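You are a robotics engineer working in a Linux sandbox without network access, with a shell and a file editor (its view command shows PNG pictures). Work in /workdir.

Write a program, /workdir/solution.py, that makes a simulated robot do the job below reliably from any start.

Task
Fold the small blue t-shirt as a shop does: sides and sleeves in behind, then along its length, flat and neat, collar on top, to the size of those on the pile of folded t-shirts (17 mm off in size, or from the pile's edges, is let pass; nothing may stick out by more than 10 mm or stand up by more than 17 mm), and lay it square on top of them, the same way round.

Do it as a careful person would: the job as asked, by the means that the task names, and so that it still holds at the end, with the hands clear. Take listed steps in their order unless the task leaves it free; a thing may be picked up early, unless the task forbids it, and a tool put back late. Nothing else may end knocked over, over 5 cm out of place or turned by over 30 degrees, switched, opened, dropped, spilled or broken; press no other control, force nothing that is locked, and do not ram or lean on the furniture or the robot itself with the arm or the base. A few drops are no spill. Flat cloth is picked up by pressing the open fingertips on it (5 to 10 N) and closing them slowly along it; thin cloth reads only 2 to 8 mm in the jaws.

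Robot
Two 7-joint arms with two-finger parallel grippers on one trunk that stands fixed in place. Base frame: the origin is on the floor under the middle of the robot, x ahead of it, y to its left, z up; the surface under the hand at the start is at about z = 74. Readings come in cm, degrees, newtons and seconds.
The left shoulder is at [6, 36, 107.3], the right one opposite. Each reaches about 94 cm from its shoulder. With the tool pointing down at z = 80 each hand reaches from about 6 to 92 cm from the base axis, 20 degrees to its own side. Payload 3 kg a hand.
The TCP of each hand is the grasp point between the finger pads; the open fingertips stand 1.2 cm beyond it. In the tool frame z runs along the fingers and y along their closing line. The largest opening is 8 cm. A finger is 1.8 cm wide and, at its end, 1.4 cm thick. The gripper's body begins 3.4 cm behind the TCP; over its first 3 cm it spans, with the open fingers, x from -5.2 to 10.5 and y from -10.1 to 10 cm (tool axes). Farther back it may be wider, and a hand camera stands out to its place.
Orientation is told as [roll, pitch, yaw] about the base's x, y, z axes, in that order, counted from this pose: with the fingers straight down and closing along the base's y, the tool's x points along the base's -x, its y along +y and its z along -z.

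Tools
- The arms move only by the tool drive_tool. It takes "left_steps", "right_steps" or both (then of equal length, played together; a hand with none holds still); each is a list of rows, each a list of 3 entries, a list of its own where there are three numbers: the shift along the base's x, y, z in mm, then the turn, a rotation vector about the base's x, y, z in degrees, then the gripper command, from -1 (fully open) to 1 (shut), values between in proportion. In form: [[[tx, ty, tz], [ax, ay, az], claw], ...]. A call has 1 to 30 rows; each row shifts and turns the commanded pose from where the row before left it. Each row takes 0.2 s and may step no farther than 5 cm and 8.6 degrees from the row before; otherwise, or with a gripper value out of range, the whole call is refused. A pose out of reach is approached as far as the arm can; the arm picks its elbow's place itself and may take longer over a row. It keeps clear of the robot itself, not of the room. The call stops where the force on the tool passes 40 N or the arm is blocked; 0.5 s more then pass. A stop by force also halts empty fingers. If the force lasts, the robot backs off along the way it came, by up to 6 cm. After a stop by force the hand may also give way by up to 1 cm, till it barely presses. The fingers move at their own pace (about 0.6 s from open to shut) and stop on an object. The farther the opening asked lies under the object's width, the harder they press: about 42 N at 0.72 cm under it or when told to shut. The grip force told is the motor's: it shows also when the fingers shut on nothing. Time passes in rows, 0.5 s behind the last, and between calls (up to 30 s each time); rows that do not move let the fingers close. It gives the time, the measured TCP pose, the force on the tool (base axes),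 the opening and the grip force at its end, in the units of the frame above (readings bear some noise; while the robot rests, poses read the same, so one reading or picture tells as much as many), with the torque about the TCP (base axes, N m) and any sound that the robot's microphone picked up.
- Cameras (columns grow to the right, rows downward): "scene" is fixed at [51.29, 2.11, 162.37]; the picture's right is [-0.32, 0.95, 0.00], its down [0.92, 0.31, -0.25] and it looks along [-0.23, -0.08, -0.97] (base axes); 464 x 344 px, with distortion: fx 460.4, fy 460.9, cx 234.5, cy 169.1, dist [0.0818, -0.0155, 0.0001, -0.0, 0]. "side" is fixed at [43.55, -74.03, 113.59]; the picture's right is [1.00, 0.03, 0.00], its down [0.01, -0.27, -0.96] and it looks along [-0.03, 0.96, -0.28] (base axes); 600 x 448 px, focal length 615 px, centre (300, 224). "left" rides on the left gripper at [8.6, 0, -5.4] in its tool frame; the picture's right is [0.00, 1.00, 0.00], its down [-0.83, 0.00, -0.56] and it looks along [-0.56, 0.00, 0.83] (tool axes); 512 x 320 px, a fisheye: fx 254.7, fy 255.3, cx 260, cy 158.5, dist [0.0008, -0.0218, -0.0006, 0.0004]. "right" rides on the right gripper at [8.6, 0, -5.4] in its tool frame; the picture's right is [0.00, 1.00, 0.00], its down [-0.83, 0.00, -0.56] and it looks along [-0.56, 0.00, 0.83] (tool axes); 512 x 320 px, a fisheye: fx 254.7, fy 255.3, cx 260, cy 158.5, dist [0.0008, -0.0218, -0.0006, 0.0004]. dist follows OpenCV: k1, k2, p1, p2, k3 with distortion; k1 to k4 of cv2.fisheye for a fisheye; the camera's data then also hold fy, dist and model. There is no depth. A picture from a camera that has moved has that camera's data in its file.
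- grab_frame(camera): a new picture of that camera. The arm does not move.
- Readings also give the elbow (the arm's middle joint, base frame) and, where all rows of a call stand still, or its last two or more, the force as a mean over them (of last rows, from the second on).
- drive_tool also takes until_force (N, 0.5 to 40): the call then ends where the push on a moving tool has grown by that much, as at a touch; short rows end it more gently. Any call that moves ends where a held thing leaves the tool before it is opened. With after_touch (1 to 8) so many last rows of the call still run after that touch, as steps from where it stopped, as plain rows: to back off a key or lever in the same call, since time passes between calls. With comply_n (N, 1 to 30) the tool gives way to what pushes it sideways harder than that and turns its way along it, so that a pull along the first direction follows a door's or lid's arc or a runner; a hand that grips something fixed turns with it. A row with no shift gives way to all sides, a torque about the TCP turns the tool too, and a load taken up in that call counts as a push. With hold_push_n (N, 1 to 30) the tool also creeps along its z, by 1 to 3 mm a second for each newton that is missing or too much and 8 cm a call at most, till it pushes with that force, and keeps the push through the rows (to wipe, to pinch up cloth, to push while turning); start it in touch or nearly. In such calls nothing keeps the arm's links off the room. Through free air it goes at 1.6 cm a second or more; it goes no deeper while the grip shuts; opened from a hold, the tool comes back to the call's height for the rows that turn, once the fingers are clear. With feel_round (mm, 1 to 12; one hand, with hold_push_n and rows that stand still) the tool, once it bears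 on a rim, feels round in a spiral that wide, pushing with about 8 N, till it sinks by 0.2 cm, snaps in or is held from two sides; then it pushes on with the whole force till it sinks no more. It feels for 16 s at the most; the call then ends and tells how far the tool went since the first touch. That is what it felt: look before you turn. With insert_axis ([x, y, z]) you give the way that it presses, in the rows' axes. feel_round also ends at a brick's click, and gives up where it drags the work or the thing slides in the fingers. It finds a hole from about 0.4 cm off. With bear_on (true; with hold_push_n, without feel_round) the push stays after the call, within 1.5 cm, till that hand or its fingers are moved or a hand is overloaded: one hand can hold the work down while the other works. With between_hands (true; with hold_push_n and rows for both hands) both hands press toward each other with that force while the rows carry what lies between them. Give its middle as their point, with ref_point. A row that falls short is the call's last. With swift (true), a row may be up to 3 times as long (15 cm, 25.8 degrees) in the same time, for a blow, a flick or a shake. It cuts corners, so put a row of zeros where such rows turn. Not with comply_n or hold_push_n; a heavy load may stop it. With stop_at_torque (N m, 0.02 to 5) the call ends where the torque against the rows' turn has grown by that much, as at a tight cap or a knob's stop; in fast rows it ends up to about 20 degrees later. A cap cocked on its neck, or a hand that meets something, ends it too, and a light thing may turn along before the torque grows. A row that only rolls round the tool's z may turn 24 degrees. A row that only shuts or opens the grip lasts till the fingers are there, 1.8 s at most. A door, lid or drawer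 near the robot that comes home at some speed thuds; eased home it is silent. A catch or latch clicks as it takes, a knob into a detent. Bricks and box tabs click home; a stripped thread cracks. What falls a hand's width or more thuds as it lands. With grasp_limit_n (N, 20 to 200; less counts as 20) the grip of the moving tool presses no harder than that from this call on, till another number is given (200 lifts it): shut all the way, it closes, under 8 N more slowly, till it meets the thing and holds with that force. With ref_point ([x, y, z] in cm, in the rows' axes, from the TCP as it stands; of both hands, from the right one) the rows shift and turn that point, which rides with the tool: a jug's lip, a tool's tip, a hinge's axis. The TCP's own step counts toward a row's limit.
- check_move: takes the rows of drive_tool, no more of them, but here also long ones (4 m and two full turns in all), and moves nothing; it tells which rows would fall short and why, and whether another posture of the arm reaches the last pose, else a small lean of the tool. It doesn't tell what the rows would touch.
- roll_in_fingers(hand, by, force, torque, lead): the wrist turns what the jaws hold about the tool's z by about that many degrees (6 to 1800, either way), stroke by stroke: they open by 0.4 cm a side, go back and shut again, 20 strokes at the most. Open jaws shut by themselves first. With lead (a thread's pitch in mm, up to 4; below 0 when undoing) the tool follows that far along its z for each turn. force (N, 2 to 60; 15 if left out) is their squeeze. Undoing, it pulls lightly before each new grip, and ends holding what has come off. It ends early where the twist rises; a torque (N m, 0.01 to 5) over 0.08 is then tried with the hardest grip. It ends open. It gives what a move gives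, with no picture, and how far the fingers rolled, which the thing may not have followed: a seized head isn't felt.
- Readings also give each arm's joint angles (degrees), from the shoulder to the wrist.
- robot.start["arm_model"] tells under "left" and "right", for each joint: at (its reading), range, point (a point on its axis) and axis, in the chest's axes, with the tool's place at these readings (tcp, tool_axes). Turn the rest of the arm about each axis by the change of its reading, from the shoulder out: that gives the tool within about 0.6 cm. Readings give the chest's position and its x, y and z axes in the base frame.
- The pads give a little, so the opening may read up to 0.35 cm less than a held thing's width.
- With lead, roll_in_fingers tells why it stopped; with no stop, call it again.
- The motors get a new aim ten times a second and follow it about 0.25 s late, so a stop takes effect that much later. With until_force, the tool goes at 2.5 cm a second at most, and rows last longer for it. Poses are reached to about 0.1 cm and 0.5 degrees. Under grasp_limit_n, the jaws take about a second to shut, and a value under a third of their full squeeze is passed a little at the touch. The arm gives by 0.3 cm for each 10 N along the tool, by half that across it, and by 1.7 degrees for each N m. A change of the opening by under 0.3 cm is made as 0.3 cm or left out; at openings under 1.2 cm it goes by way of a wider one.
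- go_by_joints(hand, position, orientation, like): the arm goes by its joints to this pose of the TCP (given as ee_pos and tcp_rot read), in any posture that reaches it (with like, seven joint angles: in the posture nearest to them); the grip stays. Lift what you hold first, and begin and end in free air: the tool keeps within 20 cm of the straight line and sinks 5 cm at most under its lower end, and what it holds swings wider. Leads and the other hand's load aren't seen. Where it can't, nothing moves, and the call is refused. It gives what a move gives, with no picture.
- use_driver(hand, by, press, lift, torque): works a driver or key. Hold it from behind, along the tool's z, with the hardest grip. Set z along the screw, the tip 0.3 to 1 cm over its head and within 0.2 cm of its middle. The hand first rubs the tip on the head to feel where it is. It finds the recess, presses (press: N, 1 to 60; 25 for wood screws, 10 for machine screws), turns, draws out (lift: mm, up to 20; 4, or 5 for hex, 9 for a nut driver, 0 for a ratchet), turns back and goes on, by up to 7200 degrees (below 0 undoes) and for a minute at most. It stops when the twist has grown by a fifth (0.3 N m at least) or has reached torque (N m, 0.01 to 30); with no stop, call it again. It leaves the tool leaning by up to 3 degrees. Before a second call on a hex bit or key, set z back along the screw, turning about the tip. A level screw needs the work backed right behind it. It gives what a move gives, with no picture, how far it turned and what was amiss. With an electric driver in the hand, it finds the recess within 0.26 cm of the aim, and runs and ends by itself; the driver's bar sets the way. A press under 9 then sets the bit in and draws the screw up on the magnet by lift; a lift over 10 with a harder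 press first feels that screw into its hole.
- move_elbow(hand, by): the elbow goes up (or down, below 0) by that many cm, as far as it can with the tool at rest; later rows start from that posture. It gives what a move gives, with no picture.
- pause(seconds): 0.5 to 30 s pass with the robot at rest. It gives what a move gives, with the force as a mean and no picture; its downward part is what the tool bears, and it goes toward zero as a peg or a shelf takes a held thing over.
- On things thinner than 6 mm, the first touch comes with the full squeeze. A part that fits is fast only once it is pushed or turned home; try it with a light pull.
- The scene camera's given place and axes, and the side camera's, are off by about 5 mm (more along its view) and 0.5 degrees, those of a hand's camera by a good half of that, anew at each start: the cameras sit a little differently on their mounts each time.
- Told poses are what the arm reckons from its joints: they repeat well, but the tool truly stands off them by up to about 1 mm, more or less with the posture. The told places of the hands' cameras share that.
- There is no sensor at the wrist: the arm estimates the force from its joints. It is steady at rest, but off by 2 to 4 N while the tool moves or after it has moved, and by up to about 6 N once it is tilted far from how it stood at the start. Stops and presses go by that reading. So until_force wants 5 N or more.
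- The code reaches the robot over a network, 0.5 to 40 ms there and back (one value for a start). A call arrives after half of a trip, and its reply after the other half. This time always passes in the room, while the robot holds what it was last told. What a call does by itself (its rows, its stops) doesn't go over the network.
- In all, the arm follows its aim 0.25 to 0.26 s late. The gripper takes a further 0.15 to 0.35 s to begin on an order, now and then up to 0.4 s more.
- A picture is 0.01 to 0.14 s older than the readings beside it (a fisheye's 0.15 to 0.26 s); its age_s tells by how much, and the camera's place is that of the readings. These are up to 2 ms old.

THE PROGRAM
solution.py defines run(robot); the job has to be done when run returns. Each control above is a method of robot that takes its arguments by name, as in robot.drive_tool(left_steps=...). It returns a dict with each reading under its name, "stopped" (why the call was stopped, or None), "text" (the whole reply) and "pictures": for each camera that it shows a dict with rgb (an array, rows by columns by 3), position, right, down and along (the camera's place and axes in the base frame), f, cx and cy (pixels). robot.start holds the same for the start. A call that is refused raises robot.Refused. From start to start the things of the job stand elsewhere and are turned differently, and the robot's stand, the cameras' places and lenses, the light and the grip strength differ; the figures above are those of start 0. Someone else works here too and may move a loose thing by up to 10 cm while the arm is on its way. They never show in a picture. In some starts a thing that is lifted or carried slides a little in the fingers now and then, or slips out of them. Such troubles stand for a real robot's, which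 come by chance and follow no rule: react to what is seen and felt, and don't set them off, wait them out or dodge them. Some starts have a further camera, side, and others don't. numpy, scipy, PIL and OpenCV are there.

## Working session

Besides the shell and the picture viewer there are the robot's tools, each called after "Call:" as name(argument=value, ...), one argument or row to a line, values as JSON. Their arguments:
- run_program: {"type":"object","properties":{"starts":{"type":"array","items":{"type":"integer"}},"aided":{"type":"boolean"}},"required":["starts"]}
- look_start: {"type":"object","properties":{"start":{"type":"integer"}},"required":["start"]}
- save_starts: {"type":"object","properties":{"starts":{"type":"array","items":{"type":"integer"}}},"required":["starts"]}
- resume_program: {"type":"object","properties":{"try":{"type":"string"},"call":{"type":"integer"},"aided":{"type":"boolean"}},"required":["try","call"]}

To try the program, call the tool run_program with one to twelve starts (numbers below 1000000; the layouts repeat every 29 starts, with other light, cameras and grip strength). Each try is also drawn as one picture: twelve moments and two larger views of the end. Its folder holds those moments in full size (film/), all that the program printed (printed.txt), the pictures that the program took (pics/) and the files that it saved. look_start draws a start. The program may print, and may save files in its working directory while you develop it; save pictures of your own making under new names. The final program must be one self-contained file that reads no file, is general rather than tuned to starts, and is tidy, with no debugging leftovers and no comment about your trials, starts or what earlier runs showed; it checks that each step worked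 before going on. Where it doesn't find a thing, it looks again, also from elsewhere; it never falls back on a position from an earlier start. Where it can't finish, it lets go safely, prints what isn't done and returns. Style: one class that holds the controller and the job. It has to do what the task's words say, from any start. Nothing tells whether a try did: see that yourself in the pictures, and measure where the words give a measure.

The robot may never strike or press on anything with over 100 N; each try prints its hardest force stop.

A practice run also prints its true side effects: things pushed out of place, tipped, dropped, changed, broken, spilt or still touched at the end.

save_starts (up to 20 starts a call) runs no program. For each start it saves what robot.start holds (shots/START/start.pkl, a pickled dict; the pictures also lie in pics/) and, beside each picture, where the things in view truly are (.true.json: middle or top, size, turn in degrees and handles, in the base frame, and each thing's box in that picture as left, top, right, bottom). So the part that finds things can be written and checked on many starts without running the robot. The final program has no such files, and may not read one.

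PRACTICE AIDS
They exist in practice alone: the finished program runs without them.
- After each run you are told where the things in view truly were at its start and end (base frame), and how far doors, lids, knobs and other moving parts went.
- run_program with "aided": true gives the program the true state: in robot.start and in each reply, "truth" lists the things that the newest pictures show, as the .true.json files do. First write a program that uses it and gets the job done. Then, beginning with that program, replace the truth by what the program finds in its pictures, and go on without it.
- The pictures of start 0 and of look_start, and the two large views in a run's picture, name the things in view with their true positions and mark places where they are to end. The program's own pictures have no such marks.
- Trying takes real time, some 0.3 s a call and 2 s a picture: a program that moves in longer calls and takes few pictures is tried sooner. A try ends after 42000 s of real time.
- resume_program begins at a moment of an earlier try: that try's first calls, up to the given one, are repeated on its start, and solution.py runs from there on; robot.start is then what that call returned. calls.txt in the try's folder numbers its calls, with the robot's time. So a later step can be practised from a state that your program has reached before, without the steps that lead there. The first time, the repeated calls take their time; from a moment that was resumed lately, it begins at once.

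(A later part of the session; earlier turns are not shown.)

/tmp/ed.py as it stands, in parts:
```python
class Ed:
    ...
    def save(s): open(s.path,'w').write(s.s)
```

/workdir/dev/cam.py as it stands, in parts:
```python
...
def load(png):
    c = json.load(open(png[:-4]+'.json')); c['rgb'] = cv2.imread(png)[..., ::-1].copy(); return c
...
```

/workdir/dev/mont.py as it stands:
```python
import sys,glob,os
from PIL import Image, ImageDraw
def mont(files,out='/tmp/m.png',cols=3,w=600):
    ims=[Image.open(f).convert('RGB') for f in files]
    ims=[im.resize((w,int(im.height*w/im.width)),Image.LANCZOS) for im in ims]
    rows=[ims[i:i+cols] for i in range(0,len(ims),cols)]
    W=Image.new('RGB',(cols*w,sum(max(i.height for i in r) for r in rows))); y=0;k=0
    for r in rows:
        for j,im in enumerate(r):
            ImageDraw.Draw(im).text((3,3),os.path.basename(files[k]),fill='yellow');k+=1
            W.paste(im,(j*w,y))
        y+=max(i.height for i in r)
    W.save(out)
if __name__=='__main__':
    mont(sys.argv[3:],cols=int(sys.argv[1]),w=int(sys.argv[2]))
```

```bash
cd /workdir; R=$(echo runs/018_start{88,140,119,87,114,127,123,133,129,122,106}); python dev/drag.py $R; python dev/skew.py $R | grep -v seen
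```

```text
018_start88 pile err [-0.3 -0.2] 1.2 | before [25.2 21.5] bend 4.4 [23.5 19.8] true heads [ 1.3 -0.5 -1.5] grip [-8.0 -6.8] com [-0.7  0.5] line 44.8
      end grip [-8.4 -7.4] o [ 0.7 21.0] [ 0.6 20.0] com [-1.1 -0.0] line 45.2 heads [-2.0 -1.6 -0.8] seen [-0.5 -0.2] -0.1 [23.3 19.6] q [-11.6  -9.0 -11.4   9.4   9.9  -9.7  10.5   8.8] redmove [0.0 0.0]
018_start140 pile err [-0.6  0.1] 0.5 | before [25.9 20.4] bend -2.6 [23.6 19.6] true heads [ 3.1 -1.2  0.4] grip [-8.3 -7.1] com [-0.8 -0.1] line 42.7
      end grip [-9.1 -7.3] o [ 0.5 32.0] [ 0.5 32.0] com [-1.1  0.6] line 44.4 heads [3.7 4.0 4.6] seen [-0.2  0.7] 3.5 [23.6 19.8] q [-10.4  -9.2 -11.9   9.2  11.3  -7.7   9.7  10.7] redmove [0.0 0.0]
018_start119 pile err [-0.2 -0.1] 0.8 | before [25.2 19.7] bend -1.6 [21.9 18.9] true heads [-0.5 -0.9 -2.1] grip [-7.8 -6.5] com [-1.1  0.1] line 44.3
      end grip [-8.1 -7.0] o [ 0.5 27.0] [ 0.5 26.0] com [-2.0  0.8] line 51.5 heads [1.0 5.4 0.9] seen [-1.0  0.7] 3.9 [21.4 19.0] q [-11.7  -8.1 -12.0   9.0   9.0  -7.7   7.6  10.8] redmove [0.0 0.0]
018_start87 pile err [-0.1 -0.1] 0.7 | before [25.9 20.5] bend -2.1 [22.7 19.7] true heads [ 0.8 -0.7 -0.5] grip [-8.0 -7.1] com [-0.9  0.4] line 46.6
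      end grip [-8.3 -7.4] o [ 0.6 29.0] [ 0.6 28.0] com [-0.3  0.5] line 44.8 heads [-2.2 -1.2 -1.2] seen [0.6 0.1] -0.4 [22.8 19.5] q [-10.9  -8.4 -10.5  10.0  10.7  -9.2  10.7   9.6] redmove [0.0 0.0]
018_start114 pile err [-0.5 -0.1] 1.6 | before [25.0 21.0] bend -0.3 [22.7 19.6] true heads [ 1.7  0.8 -1.0] grip [-8.0 -6.8] com [-0.4 -0.0] line 41.8
      end grip [-8.6 -7.4] o [ 0.5 39.0] [ 0.5 39.0] com [-0.9  1.2] line 48.3 heads [3.1 8.4 5.3] seen [-0.3  1.1] 6.9 [22.9 20.1] q [-10.2  -8.7 -11.9   9.3  11.1  -7.6   8.9  12.4] redmove [0.0 0.0]
018_start127 pile err [-0.3 -0.1] 1.2 | before [22.9 21.6] bend 13.9 [23.2 19.0] true heads [ 2.6 -1.5 -1.0] grip [-8.3 -6.7] com [-1.0 -0.1] line 42.0
      end grip [-8.7 -7.2] o [0.9 5.0] [ 0.6 36.0] com [-1.2  0.2] line 44.6 heads [-0.4  0.0  0.2] seen [-0.0  0.2] 2.1 [23.2 19.0] q [-11.2  -8.3 -11.2   9.2  10.7  -8.4  10.3   9.2] redmove [0.0 0.0]
018_start123 pile err [-0.4 -0.0] 0.7 | before [20.2 22.4] bend 33.4 [23.3 18.9] true heads [0.0 2.4 2.2] grip [-8.4 -6.6] com [-0.7  0.1] line 41.4
      end grip [-8.9 -7.0] o [ 0.7 12.0] [ 0.7 11.0] com [ 0.7 -1.3] line 30.8 heads [-10.2  -6.5  -8.0] seen [ 0.4 -1.5] -8.1 [21.7 19.1] q [-11.0  -8.3  -8.5   9.1  10.2 -12.2  12.9   6.7] redmove [-0.4 -0.3]
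018_start133 pile err [-0.2 -0.2] 0.9 | before [25.9 20.8] bend -1.3 [22.8 19.3] true heads [ 0.8  0.2 -1.2] grip [-8.0 -6.5] com [-0.8  0.2] line 43.1
      end grip [-8.2 -7.0] o [ 0.7 26.0] [ 0.7 25.0] com [-0.3  0.3] line 42.7 heads [-1.7 -1.4 -0.4] seen [0.5 0.1] -0.6 [22.8 19.7] q [-10.4  -8.8 -10.3   9.9  10.4  -9.4  11.0   9.4] redmove [0.0 0.0]
018_start129 pile err [ 0.2 -0.1] 1.2 | before [23.0 22.2] bend 18.9 [22.9 19.0] true heads [ 1.9 -1.3 -0.0] grip [-8.2 -6.7] com [-1.2 -0.0] line 43.7
      end grip [-8.0 -7.2] o [ 0.6 22.0] [ 0.6 36.0] com [-0.8 -0.4] line 43.4 heads [-4.0 -5.6 -1.9] seen [ 0.3 -0.7] -3.9 [22.5 19.8] q [-11.0  -8.8 -10.3   9.7   9.5 -10.2  10.9   7.6] redmove [0.0 0.0]
018_start122 pile err [0.0 0.0] 1.2 | before [22.6 21.9] bend 19.1 [23.1 18.7] true heads [ 1.6 -1.0 -2.9] grip [-8.3 -6.4] com [-1.3  0.3] line 43.8
      end grip [-8.4 -6.8] o [ 0.7 18.0] [ 0.6 16.0] com [-0.4  0.2] line 41.3 heads [ 0.6 -1.4 -5.1] seen [ 0.6 -0.1] -1.4 [22.6 19.4] q [-11.2  -8.4  -9.6   9.7   9.9  -8.2  10.6   9.2] redmove [0.0 0.0]
018_start106 pile err [-0.5 -0.0] 1.0 | before [22.4 21.7] bend 19.2 [23.6 19.5] true heads [ 4.2  2.2 -1.5] grip [-8.2 -7.1] com [-1.0 -0.1] line 44.4
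      end grip [-8.8 -7.4] o [ 0.6 26.0] [ 0.6 26.0] com [-1.1 -0.1] line 43.7 heads [ 1.6  2.2 -1.9] seen [-0.7  0.2] 0.9 [23.3 19.6] q [-11.3  -8.9 -10.7   9.4  10.5  -8.2  10.2  10.2] redmove [0.0 0.0]
runs/018_start88 strip w[19.2 19.1] neck[43.4 -0.1] hem[ 0.8 -3.1  1.   3.3] slv[34.2 -4.4 34.3  5. ]
     [23.9x19.7 k+1.5 a4.8 z3.5] [23.4x19.7 k+1.1 a4.8 z3.3] [23.5x19.8 k+1.2 a4.8 z3.3] [23.3x19.6 k-0.1 a4.7 z7.3]
runs/018_start140 strip w[18.8 19.2] neck[43.4 -0.1] hem[ 1.1 -2.6  1.1  2.1] slv[34.2 -4.1 33.7  5.6]
     [23.8x19.4 k+1.1 a5.4 z3.4] [23.4x19.6 k+0.8 a5.2 z3.2] [23.6x19.6 k+0.8 a5.2 z3.1] [23.6x19.8 k-0.2 a5.3 z7.3]
runs/018_start119 strip w[17.6 19.3] neck[43.4 -0.2] hem[ 1.1 -1.9  2.   1.5] slv[34.4 -5.5 34.5  5.1]
     [22.5x18.5 k+1.0 a3.1 z4.3] [21.7x18.7 k+0.5 a3.4 z3.6] [21.9x18.9 k+0.7 a3.3 z3.6] [21.4x19.0 k-0.9 a2.7 z7.9]
runs/018_start87 strip w[18.1 18.3] neck[43.5  0. ] hem[ 1.2 -2.1  0.8  3.2] slv[34.3 -3.6 34.   4.5]
     [23.3x19.7 k+1.0 a4.4 z3.8] [22.8x19.7 k+0.8 a4.4 z3.3] [22.7x19.7 k+1.0 a4.4 z3.3] [22.8x19.5 k+0.7 a4.7 z7.5]
runs/018_start114 strip w[18.1 19.6] neck[43.3 -0.1] hem[ 1.2 -2.2  0.6  1.8] slv[34.3 -4.2 34.3  4.5]
     [24.0x19.5 k+2.1 a5.5 z3.4] [23.3x19.6 k+1.7 a5.5 z3.3] [22.7x19.6 k+1.8 a5.5 z3.2] [22.9x20.1 k+0.2 a5.1 z7.4]
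runs/018_start127 strip w[18.  18.5] neck[43.2 -0.5] hem[ 0.8 -2.   1.6  2.8] slv[34.3 -4.5 33.8  5.4]
     [24.1x18.7 k+1.4 a5.8 z3.6] [23.1x18.9 k+1.3 a5.9 z3.7] [23.2x19.0 k+1.4 a5.8 z3.5] [23.2x19.0 k+0.6 a5.6 z7.4]
runs/018_start123 strip w[18.5 18.6] neck[43.8  0.6] hem[ 1.3 -2.5  0.8  2.4] slv[35.1 -4.2 34.5  4.9]
     [24.2x18.8 k+0.3 a5.8 z3.7] [23.6x19.0 k+0.3 a5.6 z3.7] [23.3x18.9 k+0.3 a5.6 z3.7] [21.7x19.1 k-1.2 a4.2 z7.3]
runs/018_start133 strip w[18. 19.] neck[43.5 -0.2] hem[ 1.1 -2.3  1.2  2.5] slv[34.2 -4.1 34.3  5. ]
     [23.6x19.4 k+1.6 a4.2 z3.8] [22.6x19.3 k+1.4 a4.3 z3.3] [22.8x19.3 k+1.3 a4.2 z3.3] [22.8x19.7 k+0.4 a4.4 z7.6]
runs/018_start129 strip w[18.7 18.4] neck[43.5 -0.1] hem[ 1.2 -2.9  0.6  2.5] slv[34.2 -5.2 34.7  3.6]
     [23.6x19.0 k+0.4 a4.9 z4.0] [22.7x19.0 k+0.4 a5.0 z3.5] [22.9x19.0 k+0.4 a5.0 z3.4] [22.5x19.8 k-1.0 a4.7 z7.4]
runs/018_start122 strip w[17.8 19.2] neck[43.4 -0.5] hem[ 0.8 -2.6  1.2  1.8] slv[34.3 -4.3 34.2  5. ]
     [23.2x18.6 k+1.9 a5.1 z3.8] [23.0x18.6 k+1.6 a5.0 z3.6] [23.1x18.7 k+1.8 a5.0 z3.6] [22.6x19.4 k+0.5 a4.7 z7.9]
runs/018_start106 strip w[18.8 19.1] neck[43.4 -0.4] hem[ 0.7 -2.3  0.8  2.2] slv[34.2 -4.8 33.9  5.1]
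     [24.0x19.2 k+3.0 a4.8 z3.5] [23.6x19.4 k+2.6 a5.1 z3.3] [23.6x19.5 k+2.7 a5.1 z3.2] [23.3x19.6 k+2.8 a5.2 z7.3]
```

```bash
cd /workdir && R=$(echo runs/018_start{88,140,119,87,114,127,123,133,129,122,106}); python dev/lenfold.py $R; tail -22 runs/018_start112/log.txt | cut -c1-420
```

```text
018_start88 pile [23.2 19.2] w [19.2 19.1] | before neck [43.4 -0.1] hemflap [0.9 0.1] cor [ 0.5 -9.2  0.5  9.4 42.7 -9.3 42.9  9.0]
      hands [39.9 -0.0  0.4  0.7] [ 1.9 -0.9  0.3  0.7] after neck [-2.8 -1.6] hemflap [ 1.9 -0.0] cor [-2.0 -9.9 -2.9  7.5 19.5 -9.5 18.8  9.3] size [23.9 19.7] dh 1.2
018_start140 pile [23.1 19.1] w [18.8 19.2] | before neck [43.4 -0.1] hemflap [ 1.1 -0.2] cor [ 0.7 -8.6  0.7  9.0 42.6 -8.9 42.9  9.1]
      hands [39.6 -0.1  0.6  0.4] [ 1.9 -1.0  0.6  0.3] after neck [-3.3 -1.1] hemflap [ 2.1 -0.2] cor [-2.3 -9.2 -3.2  7.5 19.0 -9.6 18.7  9.3] size [23.8 19.4] dh 0.3
018_start119 pile [22.4 18.5] w [17.6 19.3] | before neck [43.4 -0.2] hemflap [ 1.6 -0.2] cor [ 0.4 -8.1  1.0  9.0 42.7 -9.2 42.9  8.7]
      hands [39.4 -0.1  0.8  0.9] [ 3.1 -0.9  0.4  0.5] after neck [-1.2 -1.3] hemflap [ 1.9 -0.4] cor [ -0.3 -10.0  -0.9   7.7  19.4  -9.4  19.7   8.3] size [22.5 18.5] dh 1.3
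018_start87 pile [22.9 19.1] w [18.1 18.3] | before neck [43.5  0.0] hemflap [1.0 0.5] cor [ 0.4 -8.2  0.3  9.2 42.8 -9.1 42.8  9.2]
      hands [39.8  0.1  0.3  0.3] [ 2.3 -0.8  0.3  0.3] after neck [-2.1 -1.0] hemflap [2.2 0.6] cor [-0.8 -9.9 -2.1  7.9 20.0 -9.5 19.1  9.5] size [23.3 19.7] dh 2.5
018_start114 pile [22.9 19.0] w [18.1 19.6] | before neck [43.3 -0.1] hemflap [ 0.9 -0.2] cor [ 0.2 -8.4  0.2  8.3 42.6 -9.3 42.7  8.9]
      hands [39.4 -0.0  0.4  0.6] [ 2.0 -0.8  0.4  0.5] after neck [-3.4 -2.2] hemflap [ 2.1 -0.2] cor [ -2.2 -11.0  -3.6   6.9  18.8  -9.8  18.4   9.0] size [24.0 19.5] dh 2.0
018_start127 pile [22.7 18.8] w [18.0 18.5] | before neck [43.2 -0.5] hemflap [1.2 0.4] cor [ 0.1 -8.4  0.6  8.6 42.5 -9.2 42.7  8.8]
      hands [39.4 -0.1  0.4  0.4] [ 2.4 -0.9  0.4  0.4] after neck [-3.6 -1.5] hemflap [2.1 0.6] cor [-2.8 -9.4 -3.5  7.1 18.6 -9.2 18.0  9.5] size [24.1 18.7] dh 3.0
018_start123 pile [23.0 19.0] w [18.5 18.6] | before neck [43.8  0.6] hemflap [ 1.0 -0.1] cor [ 0.7 -8.7  0.6  8.7 42.7 -9.0 43.6  8.8]
      hands [39.7  0.0  0.7  0.7] [ 2.1 -0.9  0.7  0.7] after neck [-3.1 -1.2] hemflap [ 2.6 -0.9] cor [ -1.7 -10.2  -2.8   7.5  19.8  -9.3  19.1   8.3] size [24.2 18.8] dh 1.4
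018_start133 pile [23.0 19.1] w [18.0 19.0] | before neck [43.5 -0.2] hemflap [1.2 0.1] cor [ 0.5 -8.6  0.4  8.7 42.8 -9.3 42.8  9.0]
      hands [39.5 -0.1  0.8  0.7] [ 1.8 -1.0  0.4  0.7] after neck [-2.8 -1.7] hemflap [1.4 0.2] cor [ -1.4 -10.6  -2.7   7.5  19.1  -9.7  18.4   9.2] size [23.6 19.4] dh 1.9
018_start129 pile [23.0 19.0] w [18.7 18.4] | before neck [43.5 -0.1] hemflap [ 0.9 -0.2] cor [ 0.5 -9.1  0.5  8.5 42.8 -9.2 42.8  8.9]
      hands [39.5 -0.0  0.5  0.4] [ 1.9 -0.9  0.5  0.3] after neck [-2.7 -1.1] hemflap [ 2.1 -0.7] cor [ -1.5 -10.3  -2.7   6.7  19.6 -10.0  18.5   8.8] size [23.6 19.0] dh 2.2
018_start122 pile [22.8 18.9] w [17.8 19.2] | before neck [43.4 -0.5] hemflap [ 1.0 -0.4] cor [ 0.3 -8.7  0.3  8.3 42.7 -9.6 42.8  8.8]
      hands [39.6  0.1  0.4  0.9] [ 2.4 -0.8  0.4  0.4] after neck [-3.2 -1.3] hemflap [1.8 0.3] cor [-1.0 -9.4 -0.8  8.0 18.4 -9.3 18.8  9.4] size [23.2 18.6] dh 2.3
018_start106 pile [22.9 18.9] w [18.8 19.1] | before neck [43.4 -0.4] hemflap [ 0.8 -0.0] cor [ 0.1 -8.6  0.2  8.4 42.5 -9.2 42.8  8.8]
      hands [39.7 -0.1  0.4  0.3] [ 2.3 -0.9  0.4  0.3] after neck [-3.0 -2.1] hemflap [1.7 0.9] cor [ -2.4 -10.0  -3.5   6.5  18.3  -9.2  18.1   9.6] size [24.0 19.2] dh 0.9
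  t=98.4  |l [32.48, 13.86, 84.37] err[ 0.07 -0.07  0.02] F[-0.9, 1.8, 0.1] o3.01 g0 |r [28.0, -0.37, 84.42] err[-0.11  0.06  0.07] F[0.3, 0.8, -0.1] o3.02 g0
    J [15.7, 37.88, 138.41] [-67.2, 12.2, 98.1, 164.2, -34.6, 21.1, -45.7] [12.6, -26.6, 137.89] [48.4, 6.0, 9.4, 152.8, -2.9, 21.5, -10.4]
fold_length None
  t=100.0 stopped in row 5 (left hand): the arm was blocked; the commanded pose is now the measured one |l [37.48, 28.05, 84.35] err[0. 0. 0.] F[-1.4, 0.8, -0.2] o3.01 g0 |r [37.03, -2.16, 84.32] err[0. 0. 0.] F[1.1, -0.3, 1.5] o3.02 g0
    J [13.0, 47.4, 137.09] [-96.0, 21.3, 96.5, 165.4, -51.9, 27.5, -60.0] [16.0, -26.09, 136.79] [41.2, 10.9, 5.9, 145.1, -2.7, 24.4, -21.5]
STOP {'left': array([ 60.  ,  36.76, 101.15,   0.  ,   0.  ,   0.  ,   4.  ]), 'right': array([ 37.4 ,   4.43,  99.58, -17.96, -11.42,   3.7 ,   4.  ])} stopped in row 5 (left hand): the arm was blocked; the commanded pose is now the measured one low a turn about the tool's z of: [10.0, -200.0] / right joints allow a turn about the tool's z of: [150.0, -230.0] / the left forearm leant on something, up to 38 N / chest
  t=101.7 stopped in row 2 (left hand): the arm was blocked (forearm on something outside); the commanded pose is now the measured one |l [37.52, 28.47, 84.32] err[0. 0. 0.] F[-0.4, 1.4, -0.2] o3.01 g0 |r [37.22, -2.07, 84.38] err[0. 0. 0.] F[0.2, -0.6, -1.3] o3.02 g0
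    J [12.81, 46.29, 137.6] [-97.9, 19.2, 98.5, 165.8, -48.8, 26.1, -62.7] [16.1, -26.11, 136.81] [41.0, 11.0, 5.9, 144.9, -2.6, 24.4, -21.7]
STOP {'left': array([ 42.71,  31.19,  87.95, -85.84,   0.  ,   0.  ,   3.21]), 'right': array([38.  , -2.33, 87.61, 51.74, -2.45,  0.79,  3.21])} stopped in row 2 (left hand): the arm was blocked (forearm on something outside); the commanded pose is now the measured one llow a turn about the tool's z of: [20.0, -200.0] / right joints allow a turn about the tool's z of: [150.0, -230.0] / the left forearm leant on some
  t=102.9 stopped in row 4 (left hand): the arm was blocked (forearm on something outside); the commanded pose is now the measured one |l [39.5, 30.14, 85.49] err[0. 0. 0.] F[-2.1, 0.7, -0.3] o3.30 g0 |r [38.0, -2.36, 85.4] err[0. 0. 0.] F[-0.7, 0.4, -1.0] o3.33 g0
    J [11.9, 47.29, 137.39] [-101.9, 20.7, 100.0, 163.9, -47.8, 28.1, -59.1] [15.8, -26.61, 137.01] [40.3, 9.9, 5.7, 144.2, -0.2, 26.3, -18.4]
STOP {'left': array([ 42.71,  31.19,  87.95, -85.84,   0.  ,   0.  ,   3.21]), 'right': array([38.  , -2.33, 87.61, 51.74, -2.45,  0.79,  3.21])} stopped in row 4 (left hand): the arm was blocked (forearm on something outside); the commanded pose is now the measured one a turn about the tool's z of: [160.0, -200.0] / right joints allow a turn about the tool's z of: [140.0, -230.0] / the left forearm leant on somethin
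length_is_folded RAISED Mishap('stopped in row 4 (left hand): the arm was blocked (forearm on something outside); the commanded pose is now the measured one')
  t=105.3 stopped in row 3 (left hand): the arm was blocked (forearm on something outside); the commanded pose is now the measured one |l [39.43, 30.13, 85.78] err[0. 0. 0.] F[-1.4, 2.2, 0.9] o3.01 g0
    J [11.51, 46.19, 137.81] [-105.0, 19.1, 104.6, 164.1, -44.2, 28.2, -61.4]
STOP {'left': array([  39.5 ,   30.14,   94.49, -102.  ,    0.22,    0.06,    3.  ])} stopped in row 3 (left hand): the arm was blocked (forearm on something outside); the commanded pose is now the measured one llow a turn about the tool's z of: [160.0, -200.0] / the left forearm leant on something, up to 75 N / chest position: [0.01, 0.02, 107.29] / chest axes: [[1.0, 0.0, 0.0], [0.0, 1.0, -0.0002], [0.0, 0.0002, 1.
  t=106.7 stopped in row 4 (left hand): the arm was blocked (forearm on something outside); the commanded pose is now the measured one |l [39.51, 30.0, 86.58] err[0. 0. 0.] F[-1.3, 1.4, -0.9] o3.01 g0
    J [10.7, 47.41, 137.62] [-107.5, 21.6, 106.7, 164.1, -45.1, 30.1, -60.6]
STOP {'left': array([  39.5 ,   30.14,   88.49, -102.  ,    0.22,    0.06,    3.  ])} stopped in row 4 (left hand): the arm was blocked (forearm on something outside); the commanded pose is now the measured one  a turn about the tool's z of: [160.0, -200.0] / the left forearm leant on something, up to 21 N / chest position: [0.0, -0.05, 107.29] / chest axes: [[1.0, 0.0, 0.0001], [0.0, 1.0, 0.0006], [-0.0001, -0.0006,
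  t=108.5 stopped in row 3 (left hand): the arm was blocked (forearm on something outside); the commanded pose is now the measured one |l [39.4, 30.2, 86.56] err[0. 0. 0.] F[-0.2, 1.2, 0.0] o3.01 g0
    J [10.5, 46.18, 137.99] [-110.3, 19.8, 110.0, 164.7, -42.1, 28.8, -62.9]
STOP {'left': array([  39.5 ,   30.14,   94.49, -102.  ,    0.22,    0.06,    3.  ])} stopped in row 3 (left hand): the arm was blocked (forearm on something outside); the commanded pose is now the measured one  turn about the tool's z of: [160.0, -200.0] / the left forearm leant on something, up to 44 N / chest position: [0.02, 0.03, 107.29] / chest axes: [[1.0, 0.0, -0.0001], [0.0, 1.0, -0.0003], [0.0001, 0.0003, 1
```

```bash
cd /workdir && rm -f /tmp/m.png; f=""; for s in 88 140 119 87 114 127 123 133 129 122 106; do p=$(ls runs/018_start$s/*look_right.png | tail -1); python - $p $s <<'E'
import sys; from PIL import Image
Image.open(sys.argv[1]).crop((135,20,385,250)).save('/tmp/p_'+sys.argv[2]+'.png')
E
f="$f /tmp/p_$s.png"; done; python dev/mont.py 4 400 $f runs/018_start112/*end_side.png; grep -B14 -A1 "fold_length None" runs/018_start112/log.txt | cut -c1-260; grep -o "the left forearm leant[^/]*" runs/018_start112/log.txt; for d in runs/018_start*; do echo $d $(grep -A0 -B1 "fold_length None" $d/log.txt | head -1); done
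```

```text
  t=89.0  |l [52.93, 7.39, 92.99] err[0.16 0.05 0.14] F[-0.3, 0.0, -0.6] o0.40 g31 |r [48.15, -7.07, 92.56] err[ 0.01 -0.14  0.  ] F[-0.1, 0.2, 0.2] o0.62 g19
    J [30.8, 48.1, 124.8] [-43.4, 54.6, 83.3, 121.8, -61.2, 67.2, -39.0] [15.59, -29.41, 137.79] [34.8, 6.3, -0.3, 134.5, 0.3, 39.2, -36.6]
  t=90.9 stopped in row 3 (left hand): the arm was blocked; the commanded pose is now the measured one |l [47.15, 8.55, 92.43] err[0. 0. 0.] F[-1.1, 0.9, 0.6] o0.40 g31 |r [42.76, -5.16, 91.8] err[0. 0. 0.] F[1.0, -1.2, -1.0] o0.62 g19
    J [27.81, 49.6, 127.4] [-50.7, 49.7, 87.3, 133.5, -60.4, 61.4, -36.0] [13.5, -29.81, 138.52] [37.4, 2.7, 2.5, 140.8, 0.0, 36.5, -30.8]
STOP {'left': array([  34.98,   13.1 ,   77.35, -109.25,    0.  ,    0.  ,    0.  ]), 'right': array([30.68, -1.27, 77.35, 70.75,  0.  ,  0.  ,  0.  ])} stopped in row 3 (left hand): the arm was blocked; the commanded pose is now the measured one a turn about 
elbow left
  t=92.5  |l [47.16, 8.55, 92.43] err[0.01 0.   0.  ] F[-1.2, 1.4, -0.5] o0.40 g31
    J [19.21, 37.31, 137.09] [-42.3, 15.8, 75.1, 137.5, -24.3, 40.0, -59.2]
  t=94.6  |l [38.88, 11.71, 87.26] err[ 0.02 -0.13  0.06] F[-1.2, 0.3, -0.3] o0.40 g31 |r [34.37, -2.49, 87.04] err[-0.12  0.01  0.02] F[2.0, 0.5, 0.3] o0.62 g19
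    J [15.59, 35.71, 138.48] [-57.6, 9.0, 90.4, 154.2, -20.1, 27.2, -58.4] [13.02, -28.31, 138.3] [42.0, 4.0, 7.6, 149.2, -0.9, 26.8, -20.4]
  t=95.7  |l [34.97, 12.91, 77.39] err[-0.01 -0.19  0.04] F[-0.9, 0.5, 1.9] o0.40 g31 |r [30.56, -1.22, 77.43] err[-0.12  0.05  0.08] F[1.3, 1.2, 1.4] o0.62 g20
    J [24.59, 34.5, 134.1] [-10.2, 22.1, 35.8, 154.0, -59.2, 14.8, -27.5] [17.89, -21.89, 134.21] [47.6, 19.8, 5.2, 149.3, -8.8, 11.1, -9.7]
  t=98.4  |l [32.48, 13.86, 84.37] err[ 0.07 -0.07  0.02] F[-0.9, 1.8, 0.1] o3.01 g0 |r [28.0, -0.37, 84.42] err[-0.11  0.06  0.07] F[0.3, 0.8, -0.1] o3.02 g0
    J [15.7, 37.88, 138.41] [-67.2, 12.2, 98.1, 164.2, -34.6, 21.1, -45.7] [12.6, -26.6, 137.89] [48.4, 6.0, 9.4, 152.8, -2.9, 21.5, -10.4]
fold_length None
  t=100.0 stopped in row 5 (left hand): the arm was blocked; the commanded pose is now the measured one |l [37.48, 28.05, 84.35] err[0. 0. 0.] F[-1.4, 0.8, -0.2] o3.01 g0 |r [37.03, -2.16, 84.32] err[0. 0. 0.] F[1.1, -0.3, 1.5] o3.02 g0
the left forearm leant on something, up to 110 N 
the left forearm leant on something, up to 38 N 
the left forearm leant on something, up to 31 N 
the left forearm leant on something, up to 15 N 
the left forearm leant on something, up to 75 N 
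the left forearm leant on something, up to 21 N 
the left forearm leant on something, up to 44 N 
runs/018_start106 J [14.6, 31.59, 138.49] [-14.8, 3.7, 51.3, 158.8, -8.9, 19.0, -46.1] [17.7, -28.42, 136.79] [16.6, 11.5, 28.3, 146.6, -13.4, 23.7, -32.8]
runs/018_start112 J [15.7, 37.88, 138.41] [-67.2, 12.2, 98.1, 164.2, -34.6, 21.1, -45.7] [12.6, -26.6, 137.89] [48.4, 6.0, 9.4, 152.8, -2.9, 21.5, -10.4]
runs/018_start114 J [12.69, 30.78, 138.83] [-15.8, 0.7, 56.1, 160.9, -1.1, 18.5, -48.7] [15.41, -27.61, 137.51] [31.2, 8.2, 16.2, 149.8, -5.6, 22.3, -37.4]
runs/018_start119 J [8.59, 30.7, 139.39] [-9.5, -7.7, 43.6, 168.6, 17.4, 19.1, -82.7] [17.89, -25.0, 135.69] [29.8, 15.9, 26.0, 139.5, -14.8, 26.8, -11.8]
runs/018_start122 J [8.1, 30.1, 139.39] [-15.4, -8.9, 49.1, 168.5, 19.7, 20.6, -90.5] [17.59, -24.4, 135.5] [32.4, 16.3, 25.4, 138.4, -14.6, 27.8, -5.2]
runs/018_start123 J [9.1, 29.01, 139.09] [-21.6, -5.0, 67.8, 164.1, 15.7, 18.4, -57.5] [14.99, -27.49, 137.5] [30.4, 8.0, 19.2, 150.9, -6.8, 21.6, -35.4]
runs/018_start127 J [8.11, 30.1, 139.3] [-18.4, -9.3, 50.0, 168.5, 20.4, 20.6, -92.8] [18.4, -24.01, 134.99] [32.2, 18.0, 25.5, 135.9, -16.3, 28.6, -4.2]
runs/018_start129 J [7.63, 30.41, 139.41] [-3.0, -8.5, 43.1, 168.8, 17.2, 20.6, -73.6] [16.89, -26.4, 136.5] [25.0, 12.8, 29.7, 144.8, -14.2, 24.7, -16.3]
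runs/018_start133 J [13.4, 28.49, 138.19] [13.7, 5.4, 42.4, 156.1, -10.0, 20.2, -22.0] [7.4, -30.61, 139.49] [13.1, -7.2, 36.7, 168.6, 13.7, 19.5, -56.3]
runs/018_start140 J [6.11, 29.61, 139.31] [5.0, -8.2, 50.6, 168.4, 20.6, 18.0, -54.5] [12.11, -28.79, 138.6] [20.6, 2.6, 34.1, 158.1, -4.1, 20.1, -31.4]
runs/018_start87 J [15.8, 36.1, 138.51] [-56.7, 12.3, 99.3, 164.7, -35.6, 21.0, -22.8] [9.91, -29.58, 139.1] [48.0, -1.3, 9.9, 163.4, 0.9, 17.5, -23.4]
runs/018_start88 J [6.6, 29.2, 139.21] [-5.7, -8.6, 55.6, 168.1, 22.9, 18.4, -60.9] [14.88, -27.51, 137.62] [26.6, 8.0, 26.2, 151.1, -9.3, 21.9, -30.5]
```

View /tmp/m.png

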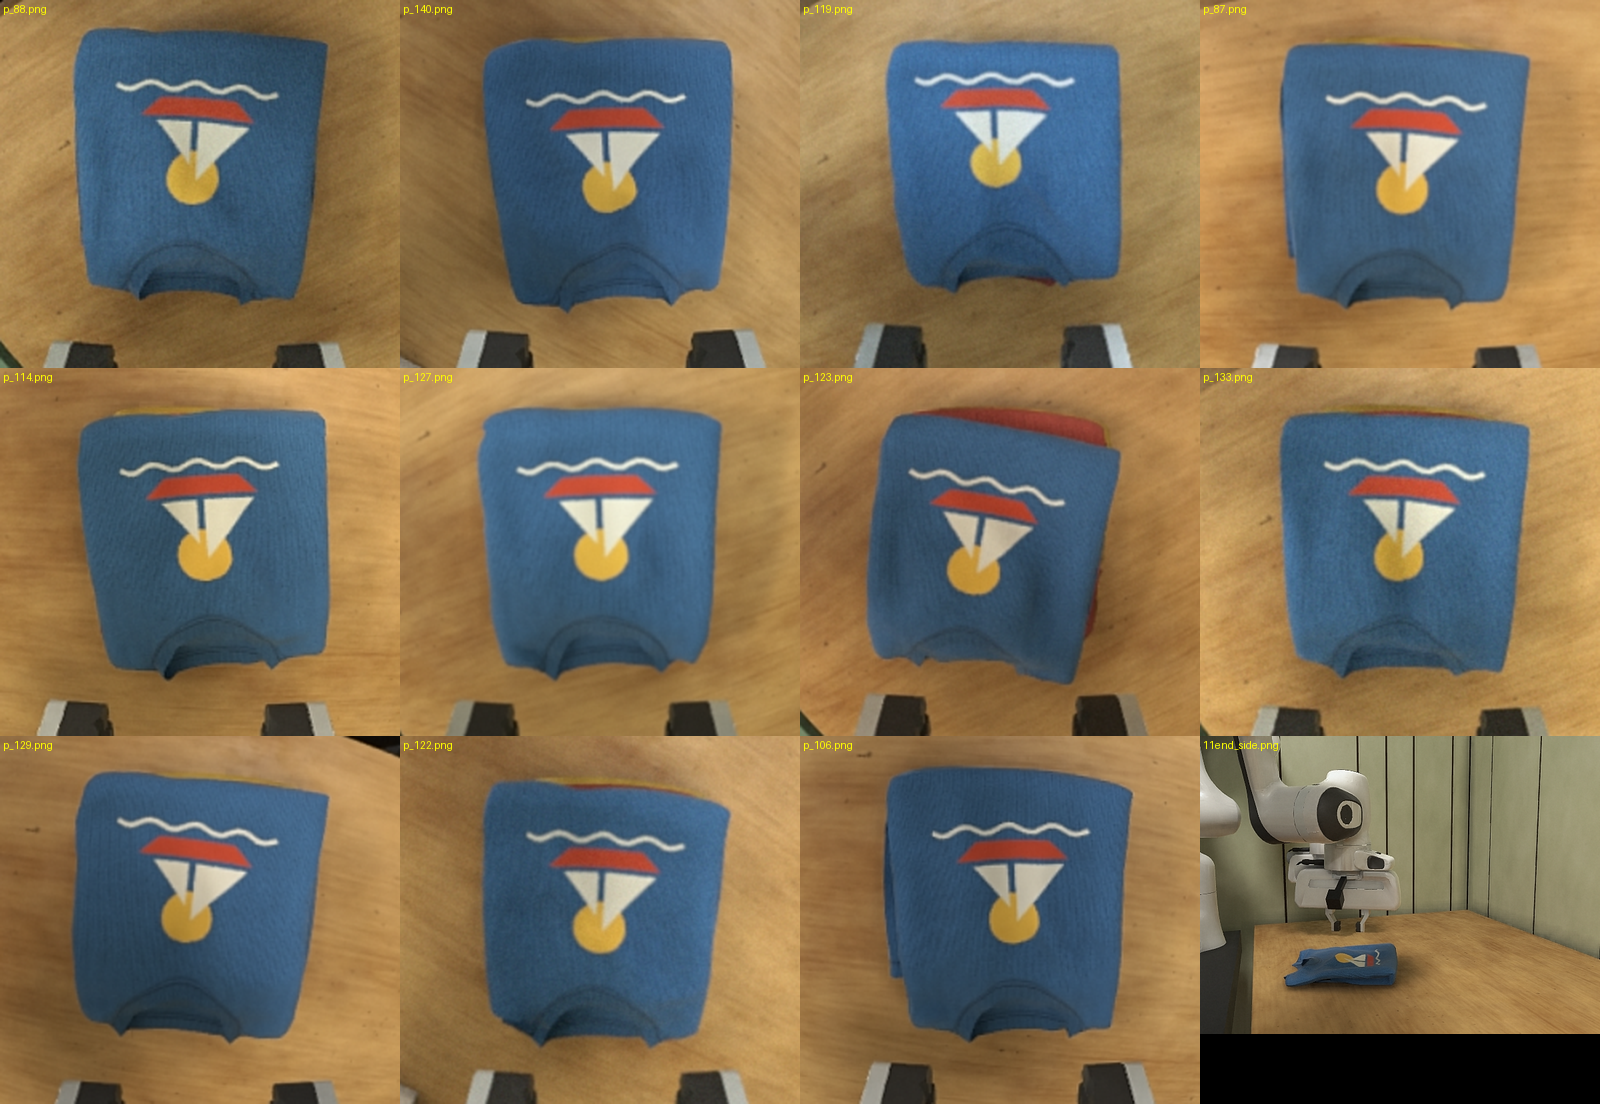

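```bash
cd /workdir && python - <<'E'
import pickle
s=pickle.load(open('shots/25/start.pkl','rb'))
for h in ('left','right'):
    m=s['arm_model'][h]
    print(h, {k:v for k,v in m.items() if k!='joints'} if isinstance(m,dict) else '')
    for j in m['joints']: print('  ',j)
E
grep -A1 "^  t=" runs/018_start112/log.txt | grep -v "^--" | paste - - | sed -n 22,40p | sed 's/err\[[^]]*\] F\[[^]]*\]//g' | cut -c1-330; grep -l "leant\|blocked" runs/01[278]_*/log.txt; grep -h "^elbow" runs/018*/log.txt | sort | uniq -c
```

```text
left {'at': [6.97, 9.24, 5.51, 109.94, -1.01, 60.9, 12.86], 'range': [[-164.0, 164.0], [-99.0, 99.0], [-164.0, 164.0], [6.0, 174.0], [-164.0, 164.0], [-33.0, 179.0], [-209.0, 119.0]], 'point': [[6.0, 36.0, 0.0], [6.0, 36.0, 0.0], [11.04, 35.38, 31.19], [18.98, 33.62, 29.87], [55.63, 25.37, 18.38], [55.63, 25.37, 18.38], [64.2, 23.41, 7.68]], 'axis': [[0.0, 0.0, -1.0], [0.1213, 0.9926, 0.0], [-0.1593, 0.0195, -0.987], [0.2148, 0.9765, -0.0154], [-0.8514, 0.195, 0.4869], [0.2232, 0.9748, 0.0], [0.0006, -0.0002, 1.0]], 'slides': [False, False, False, False, False, False, False], 'tcp': [64.19, 23.41, -2.32], 'tool_axes': [[-1.0, 0.0008, 0.0006], [0.0008, 1.0, 0.0002], [-0.0006, 0.0002, -1.0]]}
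  t=52.5  |l [71.67, 18.11, 85.31]  o3.22 g0 |r [38.26, 21.07, 85.2]  o2.98 g0	    J [32.5, 33.89, 126.33] [-1.0, 40.4, 18.3, 95.0, -11.9, 47.7, -9.7] [21.4, -15.8, 127.9] [48.3, 36.6, 13.8, 100.0, -11.8, 47.7, 88.8]
  t=55.1  |l [71.85, 18.56, 75.34]  o3.22 g0 |r [38.52, 20.91, 75.43]  o2.96 g0	    J [35.6, 33.31, 120.8] [1.1, 51.3, 15.0, 91.9, -14.0, 39.6, -8.4] [23.3, -12.9, 122.61] [49.9, 47.6, 11.2, 97.3, -14.2, 39.2, 88.9]
  t=61.9  |l [70.96, 17.08, 75.38]  o0.29 g7 |r [37.92, 19.58, 75.39]  o0.40 g31	    J [35.31, 32.7, 121.21] [2.4, 50.5, 15.0, 93.4, -14.2, 38.6, -6.9] [23.09, -13.39, 123.6] [49.7, 45.7, 11.0, 100.9, -14.3, 37.7, 89.4]
  t=62.8  |l [70.47, 15.98, 80.48]  o0.27 g6 |r [37.77, 18.99, 77.39]  o0.38 g31	    J [33.31, 31.58, 124.69] [5.0, 43.6, 13.7, 96.7, -14.5, 41.2, -1.3] [22.7, -14.71, 125.61] [48.4, 41.6, 11.7, 106.1, -13.9, 33.6, 88.9]
  t=64.3  |l [66.78, 5.76, 87.15]  o0.27 g8 |r [36.32, 15.06, 80.16]  o0.38 g31	    J [30.29, 27.89, 127.61] [13.7, 37.2, 14.7, 96.5, -12.3, 47.8, 13.6] [21.29, -17.4, 129.41] [46.2, 33.1, 12.6, 116.8, -13.0, 31.4, 88.0]
  t=67.0  |l [62.52, -5.7, 77.12]  o0.27 g7 |r [34.75, 10.71, 76.58]  o0.38 g31	    J [32.1, 21.38, 120.51] [25.8, 51.9, 12.8, 86.8, -15.1, 43.3, 34.3] [21.49, -17.72, 129.41] [46.1, 32.9, 10.7, 125.1, -14.7, 23.1, 88.7]
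  t=70.0  |l [62.01, -8.42, 84.06]  o2.98 g0 |r [33.78, 8.14, 83.6]  o2.99 g0	    J [30.29, 21.19, 123.41] [27.4, 46.3, 13.8, 85.4, -13.4, 49.8, 35.5] [18.09, -22.2, 134.3] [42.3, 19.9, 14.5, 132.9, -10.2, 28.1, 85.0]
  t=73.2  |l [63.18, 12.3, 101.68]  o4.05 g0 |r [37.83, -12.51, 101.54]  o3.98 g0	    J [25.0, 30.9, 133.4] [7.9, 22.8, 17.0, 94.6, -5.7, 75.4, 5.9] [3.41, -35.9, 139.9] [24.3, -18.6, 8.2, 145.8, 13.9, 60.6, 44.1]
  t=77.9  |l [64.39, 11.34, 95.29]  o4.66 g0 |r [53.88, -16.88, 95.15]  o4.59 g0	    J [26.02, 33.29, 133.01] [-3.9, 24.7, 29.4, 106.6, -15.1, 52.3, -77.4] [15.69, -32.11, 138.2] [23.8, 4.1, -2.1, 132.8, 0.6, 43.1, -49.1]
  t=82.1  |l [72.93, 0.85, 75.51]  o4.66 g0 |r [67.75, -13.37, 75.49]  o4.58 g0	    J [37.99, 29.6, 106.71] [-1.5, 83.8, 60.8, 55.6, -65.3, 73.7, -61.6] [32.91, -25.81, 122.8] [21.3, 47.1, -1.7, 96.7, 6.4, 39.4, -55.6]
  t=85.0  |l [70.74, 1.57, 75.62]  o0.42 g31 |r [65.64, -12.56, 75.62]  o0.66 g21	    J [38.49, 32.89, 108.61] [-7.3, 80.4, 60.6, 67.3, -66.0, 70.4, -57.0] [32.0, -25.4, 124.0] [22.5, 44.7, -1.5, 101.5, 6.1, 36.8, -54.5]
  t=86.7  |l [68.98, 2.18, 82.99]  o0.40 g31 |r [63.77, -12.07, 82.74]  o0.62 g20	    J [38.01, 36.89, 113.99] [-15.2, 71.5, 64.9, 81.2, -66.3, 69.4, -51.8] [28.01, -26.01, 129.29] [25.7, 33.1, -3.4, 110.2, 3.7, 36.8, -50.9]
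  t=89.0  |l [52.93, 7.39, 92.99]  o0.40 g31 |r [48.15, -7.07, 92.56]  o0.62 g19	    J [30.8, 48.1, 124.8] [-43.4, 54.6, 83.3, 121.8, -61.2, 67.2, -39.0] [15.59, -29.41, 137.79] [34.8, 6.3, -0.3, 134.5, 0.3, 39.2, -36.6]
  t=90.9 stopped in row 3 (left hand): the arm was blocked; the commanded pose is now the measured one |l [47.15, 8.55, 92.43]  o0.40 g31 |r [42.76, -5.16, 91.8]  o0.62 g19	    J [27.81, 49.6, 127.4] [-50.7, 49.7, 87.3, 133.5, -60.4, 61.4, -36.0] [13.5, -29.81, 138.52] [37.4, 2.7, 2.5, 140.8, 0.0, 36.5, -30.8]
  t=92.5  |l [47.16, 8.55, 92.43]  o0.40 g31	    J [19.21, 37.31, 137.09] [-42.3, 15.8, 75.1, 137.5, -24.3, 40.0, -59.2]
  t=94.6  |l [38.88, 11.71, 87.26]  o0.40 g31 |r [34.37, -2.49, 87.04]  o0.62 g19	    J [15.59, 35.71, 138.48] [-57.6, 9.0, 90.4, 154.2, -20.1, 27.2, -58.4] [13.02, -28.31, 138.3] [42.0, 4.0, 7.6, 149.2, -0.9, 26.8, -20.4]
  t=95.7  |l [34.97, 12.91, 77.39]  o0.40 g31 |r [30.56, -1.22, 77.43]  o0.62 g20	    J [24.59, 34.5, 134.1] [-10.2, 22.1, 35.8, 154.0, -59.2, 14.8, -27.5] [17.89, -21.89, 134.21] [47.6, 19.8, 5.2, 149.3, -8.8, 11.1, -9.7]
  t=98.4  |l [32.48, 13.86, 84.37]  o3.01 g0 |r [28.0, -0.37, 84.42]  o3.02 g0	    J [15.7, 37.88, 138.41] [-67.2, 12.2, 98.1, 164.2, -34.6, 21.1, -45.7] [12.6, -26.6, 137.89] [48.4, 6.0, 9.4, 152.8, -2.9, 21.5, -10.4]
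  t=100.0 stopped in row 5 (left hand): the arm was blocked; the commanded pose is now the measured one |l [37.48, 28.05, 84.35]  o3.01 g0 |r [37.03, -2.16, 84.32]  o3.02 g0	    J [13.0, 47.4, 137.09] [-96.0, 21.3, 96.5, 165.4, -51.9, 27.5, -60.0] [16.0, -26.09, 136.79] [41.2, 10.9, 5.9, 145.1, -2.7, 24.4, -21.5]
runs/012_start60/log.txt
runs/017_start61/log.txt
runs/017_start93/log.txt
runs/018_start112/log.txt
runs/018_start87/log.txt
      1 elbow left
      3 elbow rightTraceback (most recent call last):
  File "<stdin>", line 6, in <module>
KeyError: 'joints'
```

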